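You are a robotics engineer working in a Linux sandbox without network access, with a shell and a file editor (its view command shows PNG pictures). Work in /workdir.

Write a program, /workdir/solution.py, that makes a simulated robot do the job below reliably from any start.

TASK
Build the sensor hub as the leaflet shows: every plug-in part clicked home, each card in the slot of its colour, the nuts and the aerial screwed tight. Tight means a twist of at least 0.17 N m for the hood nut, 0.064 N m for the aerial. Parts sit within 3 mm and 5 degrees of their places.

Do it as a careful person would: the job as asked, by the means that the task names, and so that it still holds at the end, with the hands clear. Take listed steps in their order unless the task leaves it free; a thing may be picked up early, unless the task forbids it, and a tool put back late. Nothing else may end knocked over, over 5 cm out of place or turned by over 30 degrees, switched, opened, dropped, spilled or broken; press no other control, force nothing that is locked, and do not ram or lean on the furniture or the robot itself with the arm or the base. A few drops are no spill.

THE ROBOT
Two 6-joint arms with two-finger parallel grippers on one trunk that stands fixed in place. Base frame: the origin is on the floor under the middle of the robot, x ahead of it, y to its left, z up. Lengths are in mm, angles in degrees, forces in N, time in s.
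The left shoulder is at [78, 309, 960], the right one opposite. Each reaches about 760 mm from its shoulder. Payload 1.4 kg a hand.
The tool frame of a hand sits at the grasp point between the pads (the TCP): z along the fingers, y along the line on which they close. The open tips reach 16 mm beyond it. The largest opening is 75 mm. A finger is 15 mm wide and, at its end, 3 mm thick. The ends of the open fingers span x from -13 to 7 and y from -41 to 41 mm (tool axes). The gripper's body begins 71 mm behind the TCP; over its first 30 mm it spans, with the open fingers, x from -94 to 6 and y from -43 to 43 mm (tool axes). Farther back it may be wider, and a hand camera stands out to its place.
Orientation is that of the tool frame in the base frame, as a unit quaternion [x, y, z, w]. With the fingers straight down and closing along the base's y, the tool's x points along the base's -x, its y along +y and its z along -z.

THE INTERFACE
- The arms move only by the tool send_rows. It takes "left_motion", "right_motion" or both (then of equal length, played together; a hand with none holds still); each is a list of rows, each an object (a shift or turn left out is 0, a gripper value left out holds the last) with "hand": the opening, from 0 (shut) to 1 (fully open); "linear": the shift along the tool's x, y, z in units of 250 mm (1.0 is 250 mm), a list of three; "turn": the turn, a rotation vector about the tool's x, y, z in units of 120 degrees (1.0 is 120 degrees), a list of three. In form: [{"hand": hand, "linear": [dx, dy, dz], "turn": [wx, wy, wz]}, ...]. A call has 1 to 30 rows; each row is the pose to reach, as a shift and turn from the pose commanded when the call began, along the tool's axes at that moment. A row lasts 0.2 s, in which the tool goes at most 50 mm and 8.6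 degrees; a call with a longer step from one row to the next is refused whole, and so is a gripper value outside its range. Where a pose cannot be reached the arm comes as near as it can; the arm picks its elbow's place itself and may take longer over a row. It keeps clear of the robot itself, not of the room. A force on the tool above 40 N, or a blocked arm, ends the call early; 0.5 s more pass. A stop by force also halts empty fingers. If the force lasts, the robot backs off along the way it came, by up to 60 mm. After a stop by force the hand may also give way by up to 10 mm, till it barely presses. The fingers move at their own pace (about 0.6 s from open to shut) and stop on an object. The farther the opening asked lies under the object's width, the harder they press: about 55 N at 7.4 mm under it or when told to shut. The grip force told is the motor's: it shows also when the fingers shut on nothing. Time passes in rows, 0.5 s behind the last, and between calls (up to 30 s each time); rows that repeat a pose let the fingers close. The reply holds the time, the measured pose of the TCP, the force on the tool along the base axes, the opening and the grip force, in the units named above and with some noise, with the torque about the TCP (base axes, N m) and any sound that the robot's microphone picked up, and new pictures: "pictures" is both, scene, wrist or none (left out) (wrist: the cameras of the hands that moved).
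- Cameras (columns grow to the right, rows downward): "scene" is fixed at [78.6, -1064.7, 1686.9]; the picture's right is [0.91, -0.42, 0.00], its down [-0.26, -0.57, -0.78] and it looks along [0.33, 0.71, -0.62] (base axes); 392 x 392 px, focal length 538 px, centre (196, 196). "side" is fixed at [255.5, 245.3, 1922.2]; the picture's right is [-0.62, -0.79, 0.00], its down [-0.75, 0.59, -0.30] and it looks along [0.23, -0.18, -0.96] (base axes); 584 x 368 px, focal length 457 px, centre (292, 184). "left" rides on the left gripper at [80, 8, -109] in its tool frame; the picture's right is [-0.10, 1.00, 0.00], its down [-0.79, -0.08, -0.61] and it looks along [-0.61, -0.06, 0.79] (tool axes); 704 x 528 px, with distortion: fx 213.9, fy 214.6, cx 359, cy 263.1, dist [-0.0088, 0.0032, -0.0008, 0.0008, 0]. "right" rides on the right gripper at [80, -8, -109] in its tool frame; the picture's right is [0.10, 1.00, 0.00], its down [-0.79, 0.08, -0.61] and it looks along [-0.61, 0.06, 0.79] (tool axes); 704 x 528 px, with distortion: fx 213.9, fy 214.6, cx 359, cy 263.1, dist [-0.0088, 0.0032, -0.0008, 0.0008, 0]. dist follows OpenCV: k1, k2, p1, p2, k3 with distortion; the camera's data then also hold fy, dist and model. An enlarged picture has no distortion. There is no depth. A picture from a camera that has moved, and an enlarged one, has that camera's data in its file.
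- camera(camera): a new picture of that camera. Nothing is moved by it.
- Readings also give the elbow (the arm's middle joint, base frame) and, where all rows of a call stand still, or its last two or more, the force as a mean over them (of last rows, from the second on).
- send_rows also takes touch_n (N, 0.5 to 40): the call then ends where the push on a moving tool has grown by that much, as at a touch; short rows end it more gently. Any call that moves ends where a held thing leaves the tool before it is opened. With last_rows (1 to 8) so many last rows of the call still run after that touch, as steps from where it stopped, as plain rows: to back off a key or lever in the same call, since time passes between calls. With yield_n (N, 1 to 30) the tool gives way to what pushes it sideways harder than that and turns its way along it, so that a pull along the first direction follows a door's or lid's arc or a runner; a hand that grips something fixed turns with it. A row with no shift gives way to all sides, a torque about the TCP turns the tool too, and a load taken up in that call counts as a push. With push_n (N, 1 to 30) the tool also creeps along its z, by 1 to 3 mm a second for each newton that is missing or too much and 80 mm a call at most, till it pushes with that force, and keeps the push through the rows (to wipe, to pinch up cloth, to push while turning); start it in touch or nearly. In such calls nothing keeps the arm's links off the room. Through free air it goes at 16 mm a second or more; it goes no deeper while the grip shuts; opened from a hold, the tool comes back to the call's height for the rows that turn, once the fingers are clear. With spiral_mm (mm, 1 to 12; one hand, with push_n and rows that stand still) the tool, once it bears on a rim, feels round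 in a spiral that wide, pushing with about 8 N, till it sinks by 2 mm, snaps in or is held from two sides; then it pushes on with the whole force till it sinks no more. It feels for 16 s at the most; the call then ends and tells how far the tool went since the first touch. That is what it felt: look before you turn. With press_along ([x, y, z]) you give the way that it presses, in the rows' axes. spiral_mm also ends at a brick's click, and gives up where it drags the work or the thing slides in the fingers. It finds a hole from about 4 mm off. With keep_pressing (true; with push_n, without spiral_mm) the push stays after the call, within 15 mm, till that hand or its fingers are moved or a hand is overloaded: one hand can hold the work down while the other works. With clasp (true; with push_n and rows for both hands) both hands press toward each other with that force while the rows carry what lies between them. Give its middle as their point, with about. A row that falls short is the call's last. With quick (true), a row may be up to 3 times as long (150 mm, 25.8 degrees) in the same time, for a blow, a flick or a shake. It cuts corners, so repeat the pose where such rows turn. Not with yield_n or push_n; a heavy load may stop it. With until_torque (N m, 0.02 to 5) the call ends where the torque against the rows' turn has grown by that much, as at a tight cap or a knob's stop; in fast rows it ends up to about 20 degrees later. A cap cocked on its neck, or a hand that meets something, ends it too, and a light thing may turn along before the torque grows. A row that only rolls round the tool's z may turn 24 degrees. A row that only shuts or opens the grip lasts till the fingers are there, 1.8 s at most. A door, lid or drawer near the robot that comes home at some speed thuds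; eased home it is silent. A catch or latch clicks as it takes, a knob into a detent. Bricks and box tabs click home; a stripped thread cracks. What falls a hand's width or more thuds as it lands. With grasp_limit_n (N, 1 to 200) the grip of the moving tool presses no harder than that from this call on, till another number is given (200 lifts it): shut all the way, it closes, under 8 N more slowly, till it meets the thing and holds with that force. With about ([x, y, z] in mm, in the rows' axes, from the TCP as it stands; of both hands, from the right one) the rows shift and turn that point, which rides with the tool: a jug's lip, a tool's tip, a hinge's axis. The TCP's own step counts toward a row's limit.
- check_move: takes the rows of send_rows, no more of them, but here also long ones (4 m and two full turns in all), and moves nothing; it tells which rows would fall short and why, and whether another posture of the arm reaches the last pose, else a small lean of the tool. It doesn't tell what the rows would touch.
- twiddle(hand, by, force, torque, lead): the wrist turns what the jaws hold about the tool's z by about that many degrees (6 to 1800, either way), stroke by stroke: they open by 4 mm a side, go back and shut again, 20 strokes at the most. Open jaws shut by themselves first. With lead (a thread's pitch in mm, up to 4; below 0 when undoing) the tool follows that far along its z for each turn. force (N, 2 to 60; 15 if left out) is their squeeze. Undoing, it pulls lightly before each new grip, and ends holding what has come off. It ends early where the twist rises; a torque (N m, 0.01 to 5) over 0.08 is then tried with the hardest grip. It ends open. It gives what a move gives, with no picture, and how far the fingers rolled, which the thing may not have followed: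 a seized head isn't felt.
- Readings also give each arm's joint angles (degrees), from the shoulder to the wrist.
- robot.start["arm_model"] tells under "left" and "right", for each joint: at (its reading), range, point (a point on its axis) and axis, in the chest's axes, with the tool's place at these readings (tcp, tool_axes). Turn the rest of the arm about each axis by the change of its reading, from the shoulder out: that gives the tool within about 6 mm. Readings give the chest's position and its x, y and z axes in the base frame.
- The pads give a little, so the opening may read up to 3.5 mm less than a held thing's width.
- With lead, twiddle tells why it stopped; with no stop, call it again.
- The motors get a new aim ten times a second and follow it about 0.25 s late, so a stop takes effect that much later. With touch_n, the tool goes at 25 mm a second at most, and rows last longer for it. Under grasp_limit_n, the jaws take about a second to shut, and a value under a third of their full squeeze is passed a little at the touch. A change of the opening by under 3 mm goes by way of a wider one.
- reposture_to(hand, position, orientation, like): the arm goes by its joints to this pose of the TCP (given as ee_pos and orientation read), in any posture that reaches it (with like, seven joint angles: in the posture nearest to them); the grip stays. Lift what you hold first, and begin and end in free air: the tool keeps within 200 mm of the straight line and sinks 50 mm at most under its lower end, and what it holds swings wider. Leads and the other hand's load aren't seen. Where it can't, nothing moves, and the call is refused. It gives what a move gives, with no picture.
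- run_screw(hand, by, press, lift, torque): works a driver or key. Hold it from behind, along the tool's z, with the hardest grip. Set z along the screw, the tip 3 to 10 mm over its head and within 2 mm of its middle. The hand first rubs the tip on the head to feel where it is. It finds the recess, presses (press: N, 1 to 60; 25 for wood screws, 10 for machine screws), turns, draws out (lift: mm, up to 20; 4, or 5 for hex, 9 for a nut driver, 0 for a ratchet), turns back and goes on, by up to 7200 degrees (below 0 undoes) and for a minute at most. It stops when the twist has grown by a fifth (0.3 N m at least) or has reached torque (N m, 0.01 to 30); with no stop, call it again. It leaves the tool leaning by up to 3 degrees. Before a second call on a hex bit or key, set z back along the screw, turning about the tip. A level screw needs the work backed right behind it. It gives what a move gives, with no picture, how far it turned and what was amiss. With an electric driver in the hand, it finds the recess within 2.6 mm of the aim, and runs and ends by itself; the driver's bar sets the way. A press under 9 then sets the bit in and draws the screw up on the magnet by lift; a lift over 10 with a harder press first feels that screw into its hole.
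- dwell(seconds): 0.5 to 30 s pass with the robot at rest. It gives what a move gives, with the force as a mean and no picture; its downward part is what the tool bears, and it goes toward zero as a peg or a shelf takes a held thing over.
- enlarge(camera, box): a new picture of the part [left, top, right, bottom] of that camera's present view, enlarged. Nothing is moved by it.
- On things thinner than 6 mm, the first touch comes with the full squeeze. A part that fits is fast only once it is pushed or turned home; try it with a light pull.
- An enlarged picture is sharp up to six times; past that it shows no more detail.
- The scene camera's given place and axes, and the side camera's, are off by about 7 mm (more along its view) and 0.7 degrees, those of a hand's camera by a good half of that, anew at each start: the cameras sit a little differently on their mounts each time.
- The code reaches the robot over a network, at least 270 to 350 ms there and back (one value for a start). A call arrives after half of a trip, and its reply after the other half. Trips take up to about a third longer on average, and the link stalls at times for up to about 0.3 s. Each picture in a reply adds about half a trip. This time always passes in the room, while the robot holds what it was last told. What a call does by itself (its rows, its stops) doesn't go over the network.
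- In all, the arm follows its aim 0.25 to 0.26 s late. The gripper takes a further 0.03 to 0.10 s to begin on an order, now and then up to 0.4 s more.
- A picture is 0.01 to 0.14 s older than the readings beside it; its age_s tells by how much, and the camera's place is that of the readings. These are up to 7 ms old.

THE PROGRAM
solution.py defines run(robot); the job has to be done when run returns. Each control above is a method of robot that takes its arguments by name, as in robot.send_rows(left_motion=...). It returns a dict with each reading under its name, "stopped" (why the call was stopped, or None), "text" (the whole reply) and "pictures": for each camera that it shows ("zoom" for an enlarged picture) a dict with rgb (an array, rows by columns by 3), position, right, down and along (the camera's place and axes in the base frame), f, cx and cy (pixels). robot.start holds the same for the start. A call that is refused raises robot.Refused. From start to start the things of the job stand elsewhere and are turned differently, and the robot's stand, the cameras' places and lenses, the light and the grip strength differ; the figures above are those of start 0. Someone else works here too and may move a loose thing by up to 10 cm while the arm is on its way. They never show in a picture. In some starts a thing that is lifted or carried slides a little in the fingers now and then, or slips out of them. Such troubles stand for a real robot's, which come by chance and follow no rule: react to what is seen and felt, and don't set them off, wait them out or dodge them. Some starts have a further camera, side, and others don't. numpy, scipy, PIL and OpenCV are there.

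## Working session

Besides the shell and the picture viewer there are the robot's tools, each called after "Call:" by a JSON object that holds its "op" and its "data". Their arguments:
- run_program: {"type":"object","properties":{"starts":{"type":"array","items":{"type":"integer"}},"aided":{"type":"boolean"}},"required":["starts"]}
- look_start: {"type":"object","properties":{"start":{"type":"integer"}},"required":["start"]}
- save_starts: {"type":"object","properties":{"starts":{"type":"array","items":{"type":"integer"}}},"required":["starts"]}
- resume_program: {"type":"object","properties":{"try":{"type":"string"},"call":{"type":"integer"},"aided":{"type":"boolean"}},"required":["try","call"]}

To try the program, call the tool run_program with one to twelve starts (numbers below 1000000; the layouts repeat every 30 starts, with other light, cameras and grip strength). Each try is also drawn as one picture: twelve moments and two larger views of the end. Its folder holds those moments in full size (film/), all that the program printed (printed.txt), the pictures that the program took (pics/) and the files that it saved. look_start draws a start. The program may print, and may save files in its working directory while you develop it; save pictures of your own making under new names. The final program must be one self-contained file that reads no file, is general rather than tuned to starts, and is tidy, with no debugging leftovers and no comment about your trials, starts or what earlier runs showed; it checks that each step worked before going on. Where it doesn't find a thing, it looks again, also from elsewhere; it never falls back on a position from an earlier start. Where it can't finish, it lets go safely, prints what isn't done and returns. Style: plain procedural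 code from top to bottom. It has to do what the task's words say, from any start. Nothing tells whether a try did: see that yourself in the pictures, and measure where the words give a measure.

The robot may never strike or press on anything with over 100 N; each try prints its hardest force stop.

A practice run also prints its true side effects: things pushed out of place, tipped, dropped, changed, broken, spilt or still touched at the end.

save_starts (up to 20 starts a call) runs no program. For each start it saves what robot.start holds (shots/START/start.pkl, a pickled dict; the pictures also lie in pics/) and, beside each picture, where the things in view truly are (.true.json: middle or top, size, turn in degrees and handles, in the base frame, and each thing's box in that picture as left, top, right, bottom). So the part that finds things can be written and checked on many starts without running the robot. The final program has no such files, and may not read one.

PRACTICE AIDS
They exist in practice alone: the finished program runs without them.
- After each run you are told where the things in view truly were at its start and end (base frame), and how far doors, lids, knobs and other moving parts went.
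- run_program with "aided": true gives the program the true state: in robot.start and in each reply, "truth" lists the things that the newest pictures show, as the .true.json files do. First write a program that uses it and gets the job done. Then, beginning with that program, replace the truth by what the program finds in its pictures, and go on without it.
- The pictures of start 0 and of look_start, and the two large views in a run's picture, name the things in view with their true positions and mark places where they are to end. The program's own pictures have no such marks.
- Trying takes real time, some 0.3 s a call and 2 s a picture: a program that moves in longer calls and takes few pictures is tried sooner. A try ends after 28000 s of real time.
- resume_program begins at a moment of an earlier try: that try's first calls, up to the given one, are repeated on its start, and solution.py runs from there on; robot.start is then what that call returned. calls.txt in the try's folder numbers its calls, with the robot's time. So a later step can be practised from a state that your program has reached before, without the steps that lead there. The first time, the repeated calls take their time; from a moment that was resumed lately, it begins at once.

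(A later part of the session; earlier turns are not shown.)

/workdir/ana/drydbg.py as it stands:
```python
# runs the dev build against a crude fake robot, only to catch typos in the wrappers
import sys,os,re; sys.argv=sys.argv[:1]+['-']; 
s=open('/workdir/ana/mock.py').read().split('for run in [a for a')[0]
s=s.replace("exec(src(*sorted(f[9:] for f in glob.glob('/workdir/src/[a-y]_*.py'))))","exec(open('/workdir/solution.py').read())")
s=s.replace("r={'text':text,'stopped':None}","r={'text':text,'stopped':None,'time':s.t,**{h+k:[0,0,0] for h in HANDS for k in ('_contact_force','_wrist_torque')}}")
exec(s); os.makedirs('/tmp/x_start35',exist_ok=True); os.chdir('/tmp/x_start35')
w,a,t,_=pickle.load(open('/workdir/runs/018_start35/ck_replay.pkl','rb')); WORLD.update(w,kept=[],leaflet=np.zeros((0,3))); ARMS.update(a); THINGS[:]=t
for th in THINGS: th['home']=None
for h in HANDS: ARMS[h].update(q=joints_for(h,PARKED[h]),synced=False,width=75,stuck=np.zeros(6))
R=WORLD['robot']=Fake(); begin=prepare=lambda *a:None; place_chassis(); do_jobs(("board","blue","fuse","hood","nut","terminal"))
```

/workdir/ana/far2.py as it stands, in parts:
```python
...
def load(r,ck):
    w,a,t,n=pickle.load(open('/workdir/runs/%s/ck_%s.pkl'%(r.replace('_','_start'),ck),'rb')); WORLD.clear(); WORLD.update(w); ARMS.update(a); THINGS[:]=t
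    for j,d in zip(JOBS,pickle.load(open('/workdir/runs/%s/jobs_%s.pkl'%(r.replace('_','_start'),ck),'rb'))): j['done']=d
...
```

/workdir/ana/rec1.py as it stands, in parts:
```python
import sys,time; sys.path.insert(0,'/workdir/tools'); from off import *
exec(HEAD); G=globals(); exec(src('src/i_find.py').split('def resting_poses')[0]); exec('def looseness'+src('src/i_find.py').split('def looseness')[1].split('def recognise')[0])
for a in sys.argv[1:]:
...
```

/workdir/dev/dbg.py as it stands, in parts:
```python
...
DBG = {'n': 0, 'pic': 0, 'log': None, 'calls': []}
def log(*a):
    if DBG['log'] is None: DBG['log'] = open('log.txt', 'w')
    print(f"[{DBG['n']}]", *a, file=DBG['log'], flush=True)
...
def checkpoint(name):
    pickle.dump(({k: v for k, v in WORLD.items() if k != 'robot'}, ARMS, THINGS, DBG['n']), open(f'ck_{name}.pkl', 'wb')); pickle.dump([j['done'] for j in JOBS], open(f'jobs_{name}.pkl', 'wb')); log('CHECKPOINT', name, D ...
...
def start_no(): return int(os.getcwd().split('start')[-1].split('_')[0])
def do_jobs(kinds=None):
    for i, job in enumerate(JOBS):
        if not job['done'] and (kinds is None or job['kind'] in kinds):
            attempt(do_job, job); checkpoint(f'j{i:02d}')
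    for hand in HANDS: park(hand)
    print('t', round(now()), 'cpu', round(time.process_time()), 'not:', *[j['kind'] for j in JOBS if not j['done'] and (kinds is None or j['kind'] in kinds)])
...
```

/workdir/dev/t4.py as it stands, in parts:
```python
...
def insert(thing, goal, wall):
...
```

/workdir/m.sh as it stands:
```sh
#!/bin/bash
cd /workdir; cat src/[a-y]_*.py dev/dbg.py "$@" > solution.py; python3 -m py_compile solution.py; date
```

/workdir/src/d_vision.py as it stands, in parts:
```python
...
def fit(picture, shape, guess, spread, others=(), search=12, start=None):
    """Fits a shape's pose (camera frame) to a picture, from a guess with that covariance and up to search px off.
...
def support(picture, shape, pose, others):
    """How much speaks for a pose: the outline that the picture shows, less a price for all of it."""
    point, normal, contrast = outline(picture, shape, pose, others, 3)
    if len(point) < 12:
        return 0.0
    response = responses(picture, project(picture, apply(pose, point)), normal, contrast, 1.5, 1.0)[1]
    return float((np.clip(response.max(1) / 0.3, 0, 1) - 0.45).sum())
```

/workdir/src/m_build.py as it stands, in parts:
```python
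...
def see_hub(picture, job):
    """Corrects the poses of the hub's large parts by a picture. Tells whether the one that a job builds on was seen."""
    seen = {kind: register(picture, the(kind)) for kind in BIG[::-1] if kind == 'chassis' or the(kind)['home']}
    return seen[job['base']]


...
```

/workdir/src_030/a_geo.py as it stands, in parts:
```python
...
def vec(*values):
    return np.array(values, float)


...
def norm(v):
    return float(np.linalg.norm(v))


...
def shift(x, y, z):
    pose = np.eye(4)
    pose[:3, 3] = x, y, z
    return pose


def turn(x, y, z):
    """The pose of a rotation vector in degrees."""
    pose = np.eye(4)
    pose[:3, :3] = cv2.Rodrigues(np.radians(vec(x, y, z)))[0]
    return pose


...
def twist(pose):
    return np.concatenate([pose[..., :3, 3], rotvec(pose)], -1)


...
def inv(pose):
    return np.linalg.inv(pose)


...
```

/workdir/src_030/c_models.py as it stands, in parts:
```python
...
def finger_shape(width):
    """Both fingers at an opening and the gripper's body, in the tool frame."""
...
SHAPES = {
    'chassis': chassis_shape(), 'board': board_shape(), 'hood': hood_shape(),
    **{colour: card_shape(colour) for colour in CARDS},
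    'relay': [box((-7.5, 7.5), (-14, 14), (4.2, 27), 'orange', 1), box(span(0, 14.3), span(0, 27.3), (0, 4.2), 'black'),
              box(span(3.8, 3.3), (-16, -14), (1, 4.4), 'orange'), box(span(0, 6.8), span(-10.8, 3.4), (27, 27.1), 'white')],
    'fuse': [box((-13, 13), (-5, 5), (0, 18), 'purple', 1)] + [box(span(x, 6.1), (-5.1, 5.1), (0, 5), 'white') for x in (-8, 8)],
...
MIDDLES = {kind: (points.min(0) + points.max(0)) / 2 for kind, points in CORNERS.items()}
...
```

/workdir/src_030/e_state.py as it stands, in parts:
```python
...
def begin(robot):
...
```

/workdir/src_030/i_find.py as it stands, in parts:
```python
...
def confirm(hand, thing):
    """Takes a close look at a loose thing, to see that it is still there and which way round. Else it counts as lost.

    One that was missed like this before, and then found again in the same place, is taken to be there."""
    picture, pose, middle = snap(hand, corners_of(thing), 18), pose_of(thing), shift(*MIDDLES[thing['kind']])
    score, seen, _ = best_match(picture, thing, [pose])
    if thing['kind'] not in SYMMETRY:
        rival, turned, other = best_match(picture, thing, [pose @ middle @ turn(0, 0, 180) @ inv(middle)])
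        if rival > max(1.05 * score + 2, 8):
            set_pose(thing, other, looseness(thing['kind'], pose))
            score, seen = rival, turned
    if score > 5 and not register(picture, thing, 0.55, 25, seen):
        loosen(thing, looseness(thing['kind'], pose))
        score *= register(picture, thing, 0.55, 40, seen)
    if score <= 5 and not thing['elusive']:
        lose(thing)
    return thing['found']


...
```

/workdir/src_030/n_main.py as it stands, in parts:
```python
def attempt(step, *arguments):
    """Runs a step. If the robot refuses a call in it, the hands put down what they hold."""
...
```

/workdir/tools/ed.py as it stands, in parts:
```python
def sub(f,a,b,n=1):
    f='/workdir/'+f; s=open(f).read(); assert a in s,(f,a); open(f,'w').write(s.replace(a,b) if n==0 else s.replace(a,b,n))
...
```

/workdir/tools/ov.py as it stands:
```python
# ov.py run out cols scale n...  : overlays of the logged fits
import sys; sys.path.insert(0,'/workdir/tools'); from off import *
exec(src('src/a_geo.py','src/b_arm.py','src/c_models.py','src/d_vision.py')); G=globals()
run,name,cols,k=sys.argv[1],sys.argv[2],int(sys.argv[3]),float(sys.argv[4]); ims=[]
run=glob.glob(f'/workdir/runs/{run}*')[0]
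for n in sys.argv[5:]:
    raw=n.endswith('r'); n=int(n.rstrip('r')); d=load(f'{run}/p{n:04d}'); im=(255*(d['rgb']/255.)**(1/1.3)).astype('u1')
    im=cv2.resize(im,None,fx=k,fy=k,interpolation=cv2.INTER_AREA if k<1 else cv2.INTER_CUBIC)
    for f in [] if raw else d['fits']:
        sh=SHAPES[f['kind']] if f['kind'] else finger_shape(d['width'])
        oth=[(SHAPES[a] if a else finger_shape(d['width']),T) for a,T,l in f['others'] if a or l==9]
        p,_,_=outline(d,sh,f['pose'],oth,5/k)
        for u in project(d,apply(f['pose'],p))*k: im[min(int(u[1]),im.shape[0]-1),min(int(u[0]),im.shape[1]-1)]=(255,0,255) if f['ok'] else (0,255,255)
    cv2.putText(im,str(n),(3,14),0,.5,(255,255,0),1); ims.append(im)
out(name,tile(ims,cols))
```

```bash
cd /workdir && export OMP_NUM_THREADS=1 OPENBLAS_NUM_THREADS=1; grep -E "^\[(93[4-9]|94[0-3])\]" runs/031_start54/log.txt | grep -E "put_down|pick right|confirm" | cut -c1-150; python3 tools/ov.py 031_start54 a 3 0.7 936 938 944 949 951 959; cat tools/off.py
```

```text
[934] t1918 pick right flex fit w12 open28 tilt55 at [ 632.1 -309.   740. ] yaw 113.9 lean 0.0 q[ 10.  76.  41.  47. 141.  64.]
[936] t1926   confirm -> flex True
[942] t1935 put_down right [ 441. -356.  740.] yaw 90.0 lean 0.0
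import numpy as np, cv2, pickle, sys, json, glob
from scipy.spatial.transform import Rotation as Rot
np.set_printoptions(precision=2, suppress=True, linewidth=200)
def load(name):
    d = pickle.load(open(name + '.pkl', 'rb')); d['rgb'] = cv2.imread(name + '.png' if glob.glob(name+'.png') else name+'.jpg')[..., ::-1].copy(); return d
def Kof(d): return np.array([[d['f'], 0, d['cx']], [0, d.get('fy', d['f']), d['cy']], [0, 0, 1.]])
def pnp(d, P, U):
    ok, r, t = cv2.solvePnP(np.array(P, float), np.array(U, float), Kof(d), None, flags=cv2.SOLVEPNP_SQPNP)
    r, t = cv2.solvePnPRefineLM(np.array(P, float), np.array(U, float), Kof(d), None, r, t)
    R = cv2.Rodrigues(r)[0]; t = t.ravel()
    q = (np.array(P) @ R.T + t) @ Kof(d).T
    print('pnp res', np.abs(q[:, :2] / q[:, 2:] - U).max())
    return R, t
def rect(d, R, t, xr, yr, s, z=0, grid=10, gain=1.0):
    X, Y = np.meshgrid(np.arange(xr[0], xr[1], 1 / s), np.arange(yr[1], yr[0], -1 / s))
    q = (np.stack([X, Y, 0 * X + z], -1) @ R.T + t) @ Kof(d).T
    im = cv2.remap(d['rgb'], (q[..., 0] / q[..., 2]).astype('f4'), (q[..., 1] / q[..., 2]).astype('f4'), cv2.INTER_CUBIC)
    im = (255 * (im / 255.) ** (1 / gain)).astype('u1')
    if grid:
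        for x in range(int(np.ceil(xr[0] / grid)) * grid, int(xr[1]), grid):
            cv2.putText(im, str(x), (int((x - xr[0]) * s) - 8, 10), 0, 0.35, (255, 0, 255), 1)
            for y in range(int(np.ceil(yr[0] / grid)) * grid, int(yr[1]), grid):
                cv2.drawMarker(im, (int(round((x - xr[0]) * s)), int(round((yr[1] - y) * s))), (255, 0, 255), cv2.MARKER_CROSS, 5)
        for y in range(int(np.ceil(yr[0] / grid)) * grid, int(yr[1]), grid):
            cv2.putText(im, str(y), (0, int((yr[1] - y) * s) + 4), 0, 0.35, (255, 0, 255), 1)
    return im
def out(name, im): cv2.imwrite('/workdir/v/' + name + '.png', np.ascontiguousarray(im[..., ::-1]))
def tile(ims, cols):
    h = max(i.shape[0] for i in ims); w = max(i.shape[1] for i in ims)
    M = np.zeros(((len(ims) + cols - 1) // cols * h, cols * w, 3), 'u1')
    for k, i in enumerate(ims): M[k // cols * h:k // cols * h + i.shape[0], k % cols * w:k % cols * w + i.shape[1]] = i
    return M
def src(*names):
    return '\n'.join(open('/workdir/' + n).read() for n in names)
def overlay(G, d, shape, pose, others=(), gain=1.4, k=1):
    im = (255 * (d['rgb'] / 255.) ** (1 / gain)).astype('u1')
    im = cv2.resize(im, None, fx=k, fy=k, interpolation=cv2.INTER_CUBIC) if k != 1 else im.copy()
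    p, n, c = G['outline'](d, shape, pose, others, 4)
    for u in G['project'](d, G['apply'](pose, p)) * k:
        cv2.circle(im, (int(u[0]), int(u[1])), 0 if k == 1 else 1, (255, 0, 255), -1)
    return im
def campose(d):
    T = np.eye(4); M = np.stack([d['right'], d['down'], d['along']], 1); T[:3, :3] = Rot.from_matrix(M).as_matrix(); T[:3, 3] = d['position']; return T
def calibrate(G, make, P, views, free, rounds=3, slack=(20, 20, 20, 5, 5, 5), others=None, hold=None):
    """views: list of [pic, pose]; refines P[free]"""
    for it in range(rounds):
        m = make(P); data = []
        for i, v in enumerate(views):
            v[1], sh, _, _ = G['fit'](v[0], m, v[1], np.diag(np.square(hold or slack)), v[2] if len(v) > 2 else (), 12 if it == 0 else 6)
            data.append(G['fit'].last)
            if it == rounds - 1: print('share %.2f' % sh, end=' ')
        def pts(m, idt):
            ident, off = idt
            return np.array([m[int(i)]['points'][int(a)] * (1 - u) + m[int(i)]['points'][int(b)] * u for i, a, b, u in ident]) + off
        def res(m, poses): return [((G['project'](v[0], G['apply'](T, pts(m, dd[4]))) - dd[2]) * dd[1]).sum(1) for v, T, dd in zip(views, poses, data)]
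        poses = [v[1] for v in views]; r0 = np.concatenate(res(m, poses)); w = np.concatenate([dd[3] for dd in data])
        J = [(np.concatenate(res(make({**P, k: P[k] + .01}), poses)) - r0) / .01 for k in free]
        base = [pts(m, dd[4]) for dd in data]; ofs = np.cumsum([0] + [len(b) for b in base])
        for i, (v, dd) in enumerate(zip(views, data)):
            for e in np.eye(6):
                col = np.zeros(len(r0)); col[ofs[i]:ofs[i + 1]] = (((G['project'](v[0], G['apply'](v[1] @ G['from_twist'](.01 * e), base[i])) - dd[2]) * dd[1]).sum(1) - r0[ofs[i]:ofs[i + 1]]) / .01; J.append(col)
        J = np.array(J).T; pri = np.r_[np.ones(len(free)) * .5, np.tile(1 / np.square(hold or slack), len(views))]
        H = (J.T * w) @ J + np.diag(pri); x = -np.linalg.solve(H, (J.T * w) @ r0)
        for k, dx in zip(free, x): P[k] += dx
        for i, v in enumerate(views): v[1] = v[1] @ G['from_twist'](x[len(free) + 6 * i:][:6])
    sd = np.sqrt(np.diag(np.linalg.inv(H)))
    print(); print(', '.join(f'{k}={P[k]:.2f}' + ('?' if s > .25 else '') for k, s in zip(free, sd)))

def logged(G, run, kind, least=.6):
    """views [picture, pose, others] of the logged fits of a kind"""
    V = []
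    for folder in sorted(glob.glob(f'/workdir/runs/{run}*')):
      for n in sorted(glob.glob(folder + '/p[0-9]*.pkl')):
        for f in pickle.load(open(n, 'rb'))['fits']:
            if f['kind'] == kind and f['share'] > least:
                d = load(n[:-4]); d['name'] = n[14:-4]
                V.append([d, f['pose'], [(G['SHAPES'][a] if a else G['finger_shape'](d['width']), T) for a, T, l in f['others'] if a or l == 9]])
    return V
HEAD = src('src/a_geo.py', 'src/b_arm.py', 'src/c_models.py', 'src/d_vision.py')
import os
if os.path.exists('/workdir/v/a.png'): os.remove('/workdir/v/a.png')
```

View /workdir/v/a.png

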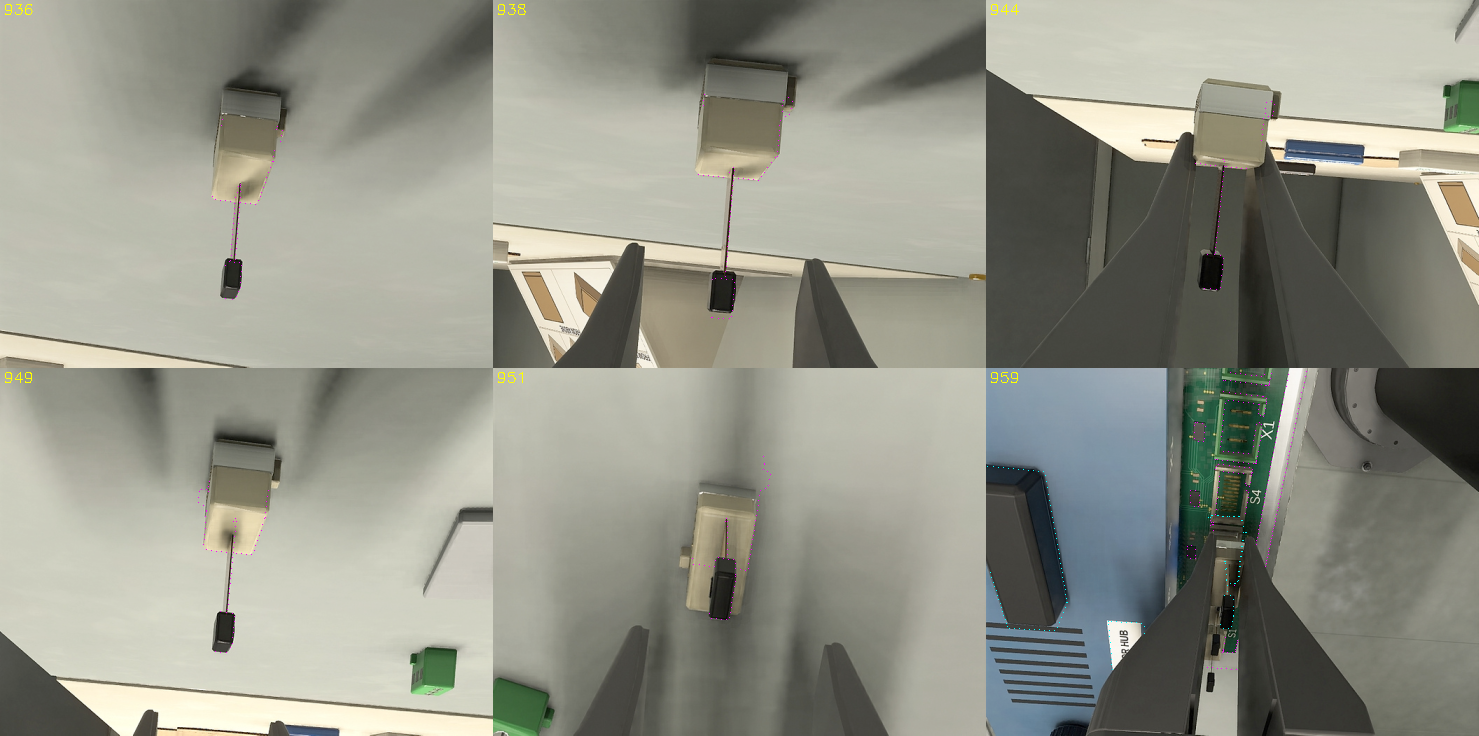

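```bash
cd /workdir && cat > ana/flips.py <<'E'
import re,glob,sys,numpy as np
# pose chain of non-symmetric small things: recog / put_down / pick
n=0
for f in sorted(glob.glob('runs/02[5-9]_*/log.txt')+glob.glob('runs/03*_*/log.txt')):
    known=[]; held=None
    for l in open(f):
        m=re.match(r'\[(\d+)\].*recog p\d+ (flex|terminal|relay) \d+ YES \[(.*?)\] (-?\d+) (\d+)',l)
        if m: p=np.array(m[3].split(),float); known=[k for k in known if not(k[0]==m[2] and np.hypot(*(k[1]-p[:2]))<15)]+[[m[2],p[:2],float(m[4]),'recog',m[1]]]
        m=re.match(r'\[(\d+)\].* pick (left|right) (\w+) (\w+) .* at \[(.*?)\] yaw (\S+) lean (\S+)',l)
        if m:
            held=m[3]; use=m[4]; p=np.array(m[5].split(),float)
            if held in('flex','terminal','relay') and float(m[7])<10:
                for k in known:
                    if k[0]==held and np.hypot(*(k[1]-p[:2]))<16:
                        n+=1
                        if abs((float(m[6])-k[2]+180)%360-180)>120: print(f[5:-8],held,'flip after',k[3],k[4],'at',m[1])
                        k[1:]=p[:2],float(m[6]),'pick',m[1]
        m=re.match(r'\[(\d+)\].* put_down \w+ \[(.*?)\] yaw (\S+)',l)
        if m and held and use!='rough': p=np.array(m[2].split(),float); known=[k for k in known if np.hypot(*(k[1]-p[:2]))>20]+[[held,p[:2],float(m[3]),'put',m[1]]]
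print(n)
E
python3 ana/flips.py
```

```text
030_start24 flex flip after put 662 at 669
030_start24 flex flip after pick 669 at 671
030_start25 relay flip after pick 436 at 438
030_start404 relay flip after pick 481 at 493
030_start404 relay flip after pick 493 at 496
031_start54 flex flip after put 942 at 949
545
```

```bash
cd /workdir && cat > ana/flips2.py <<'E'
import sys,re; sys.path.insert(0,'/workdir/tools'); from off import *
exec(src('src/a_geo.py','src/b_arm.py','src/c_models.py','src/d_vision.py'))
def both(run,n):
    d=load(f'/workdir/runs/{run}/p{n:04d}')
    if not d['fits']: return None
    f=d['fits'][0]; k=f['kind']; oth=[(SHAPES[a] if a else finger_shape(d['width']),T) for a,T,l in f['others'] if a or l==9]; m=shift(*MIDDLES[k]); r=[]
    for g in (f['guess'],f['guess']@m@turn(0,0,180)@inv(m)):
        s,sh,_,_=fit(d,SHAPES[k],g,np.diag(vec(10,10,4,2,2,10)**2),oth,8*d['f']/g[2,3]); r.append(f"{support(d,SHAPES[k],s,oth)*(sh>.6):.0f}({sh:.2f},{norm(twist(inv(g)@s)[:2]):.0f})")
    return f"{n}{k[0]} "+'/'.join(r)
if __name__=='__main__':
  for run,a,b in (('031_start54',900,1005),('030_start24',650,690),('030_start25',430,460),('030_start404',478,510)):
    ns=[int(m[1]) for l in open(f'/workdir/runs/{run}/log.txt') if (m:=re.match(r'\[(\d+)\].*confirm -> (flex|relay|terminal) True',l)) and a<=int(m[1])<=b]
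    print(run,*[both(run,n) for n in ns],sep=' | ')
E
export OMP_NUM_THREADS=1 OPENBLAS_NUM_THREADS=1; python3 ana/flips2.py
```

```text
031_start54 | 901f 78(0.94,2)/-0(0.45,0) | 918f 63(0.66,0)/-0(0.25,9) | 936f 53(0.75,5)/47(0.77,4) | 949f 63(0.77,4)/52(0.77,5) | 951f 35(0.65,3)/0(0.52,4) | 971f 35(0.66,0)/-0(0.35,3) | 973f 36(0.68,2)/-0(0.24,5) | 992f 35(0.66,2)/-0(0.22,4) | 1002f 120(0.75,3)/-0(0.33,1)
030_start24 | 657f 53(0.84,9)/49(0.79,1) | 669f 41(0.72,4)/32(0.76,10) | 671f 77(0.89,5)/0(0.41,5) | 673f 76(0.86,1)/0(0.54,3)
030_start25 | 438r 171(0.90,4)/137(0.85,2) | 440r 106(0.85,3)/76(0.77,5)
030_start404 | 483r 175(0.85,2)/146(0.78,2) | 486r -9(0.66,12)/55(0.84,6) | 496r 179(0.82,3)/140(0.78,1) | 498r 167(0.82,2)/143(0.79,0) | 510r 188(0.85,6)/164(0.79,6)
```

```bash
cd /workdir && python3 - <<'E'
exec(open('tools/ed.py').read())
sub('src/i_find.py','''        if rival > max(1.05 * score + 2, 8):''','''        if rival > max((1.4 if thing['kind'] == 'flex' else 1.05) * score + 2, 8):''')
sub('src/m_build.py','''Tells whether the one that a job builds on was seen."""''','''Tells whether the one that a job builds on, or the hood on it, was seen."""''')
sub('src/m_build.py','''    return seen[job['base']]
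''','''    return seen[job['base']] or seen.get('hood', False)
''')
E
W=170 tools/lg.sh 030_25 779 791 v | tail -22
```

```text
[782] t1631 settle -> [0.4 -0.6 0.1] F[0 -1 2]
[783] see p783 r flex ok sh 0.74 chi 6 srch 39 d [2.5 -0.2 3.3 -0.5 3 -0.1] sd [3.7 0.6 4.9 1.6 1.7 1.6] 0.1s
[784] t1635 bear -> [0.5 4.6 0.3] F[-3 -1 8]
[784] t1635 feel_bench True dz -0.2 chi 0.1
[785] t1636 settle -> [0.8 -0.3 0.5] F[1 0 -1]
[786] t1638 close_on -> True width 11.0 of 12.0
[787] t1639 pick -> True width 11.0
[787] t1639 line_up right flex goal [351.5 104.7 768 ] y-89.7 l0.3
[789] see p789 r hood ok sh 0.73 chi 18 srch 24 d [-3.5 -1.1 -4.2 -0.8 0.7 -0.1] sd [0.8 0.5 0.9 0.2 0.2 0.2] 0.2s
[789] see p789 r board ok sh 0.82 chi 45 srch 18 d [1.9 1.6 1.5 0.6 -0.7 0.2] sd [0.9 0.4 1.9 0.7 0.5 0.4] 0.4s
[789] see p789 r chassis ok sh 0.75 chi 2 srch 15 d [-0.3 0.4 -0.3 -0 0.1 0 ] sd [14.4 13 80.5 20.7 34.9 5.5] 0.2s
[789] see p789 r flex NO sh 0.49 chi -1 srch 21 d [5 0.1 7 -1.2 8.5 0.2] sd [3.1 0.5 4.4 1.6 1.7 1.8] 0.1s
[789] see p789 r flex NO sh 0.52 chi -1 srch 64 d [14.5 1.6 17 -0.2 14.8 0.7] sd [2.3 0.5 4.5 1.6 1.7 1.7] 0.1s
[789] t1643 viewpoint -> False
[790] see p790 r hood ok sh 0.71 chi 14 srch 16 d [-1.7 -0.5 -1.9 -0.6 0.5 -0.2] sd [0.8 0.5 0.9 0.2 0.2 0.2] 0.3s
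[790] see p790 r board ok sh 0.78 chi 39 srch 14 d [1.8 0.8 1.4 0.2 -0.4 0.1] sd [0.9 0.4 2 0.7 0.5 0.4] 0.4s
[790] see p790 r chassis ok sh 0.73 chi 2 srch 13 d [-0.2 0.1 0 -0.1 0.2 0.1] sd [14.3 12.9 81 11.8 34.5 5.5] 0.2s
[790] see p790 r flex NO sh 0.40 chi -1 srch 21 d [1.2 -0.4 3.5 -1.5 6.8 0.2] sd [3.3 0.5 4.3 1.6 1.7 1.8] 0.1s
[790] see p790 r flex NO sh 0.49 chi -1 srch 64 d [14.4 1.7 16.8 -0.1 14.4 0.8] sd [2.4 0.6 4.4 1.6 1.7 1.7] 0.1s
[790] t1643 line_up -> [] [2 -0.5 40.4 0.2 -0.1 0 ] q[57 57 53 58 82 -33]
[790] t1643 set_aside flex
[790] t1643 put_down right [410 -165 740] y180.0 l0.0
```

```bash
cd /workdir && cat > dev/t17.py <<'E'
def main(robot):
    global push_home, tuck_in
    DBG['cap'] = 3600
    if start_no() in (420, 421):
        hard, interp, push = tuck_in, np.interp, push_home
        def tuck_in(hand, job, *a):
            if job['kind'] == 'flex': np.interp = lambda x, xs, ys: interp(x, xs, (2, 1.5, 1.5, 1) if ys == (3, 7, 7, 1) else ys)
            try: return hard(hand, job, *a)
            finally: np.interp = interp
        def push_home(hand, job, *a): return job['kind'] == 'flex' or push(hand, job, *a)
    begin(robot); log(os.getcwd()); attempt(prepare); checkpoint('survey')
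    attempt(place_chassis); checkpoint('placed')
    do_jobs()
E
./m.sh dev/t17.py && export OMP_NUM_THREADS=1 OPENBLAS_NUM_THREADS=1 && timeout 500 python3 ana/drydbg.py 2>&1 | tail -5 | cut -c1-300
```

```text
t 1083 cpu 90 not:
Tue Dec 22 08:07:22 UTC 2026
```

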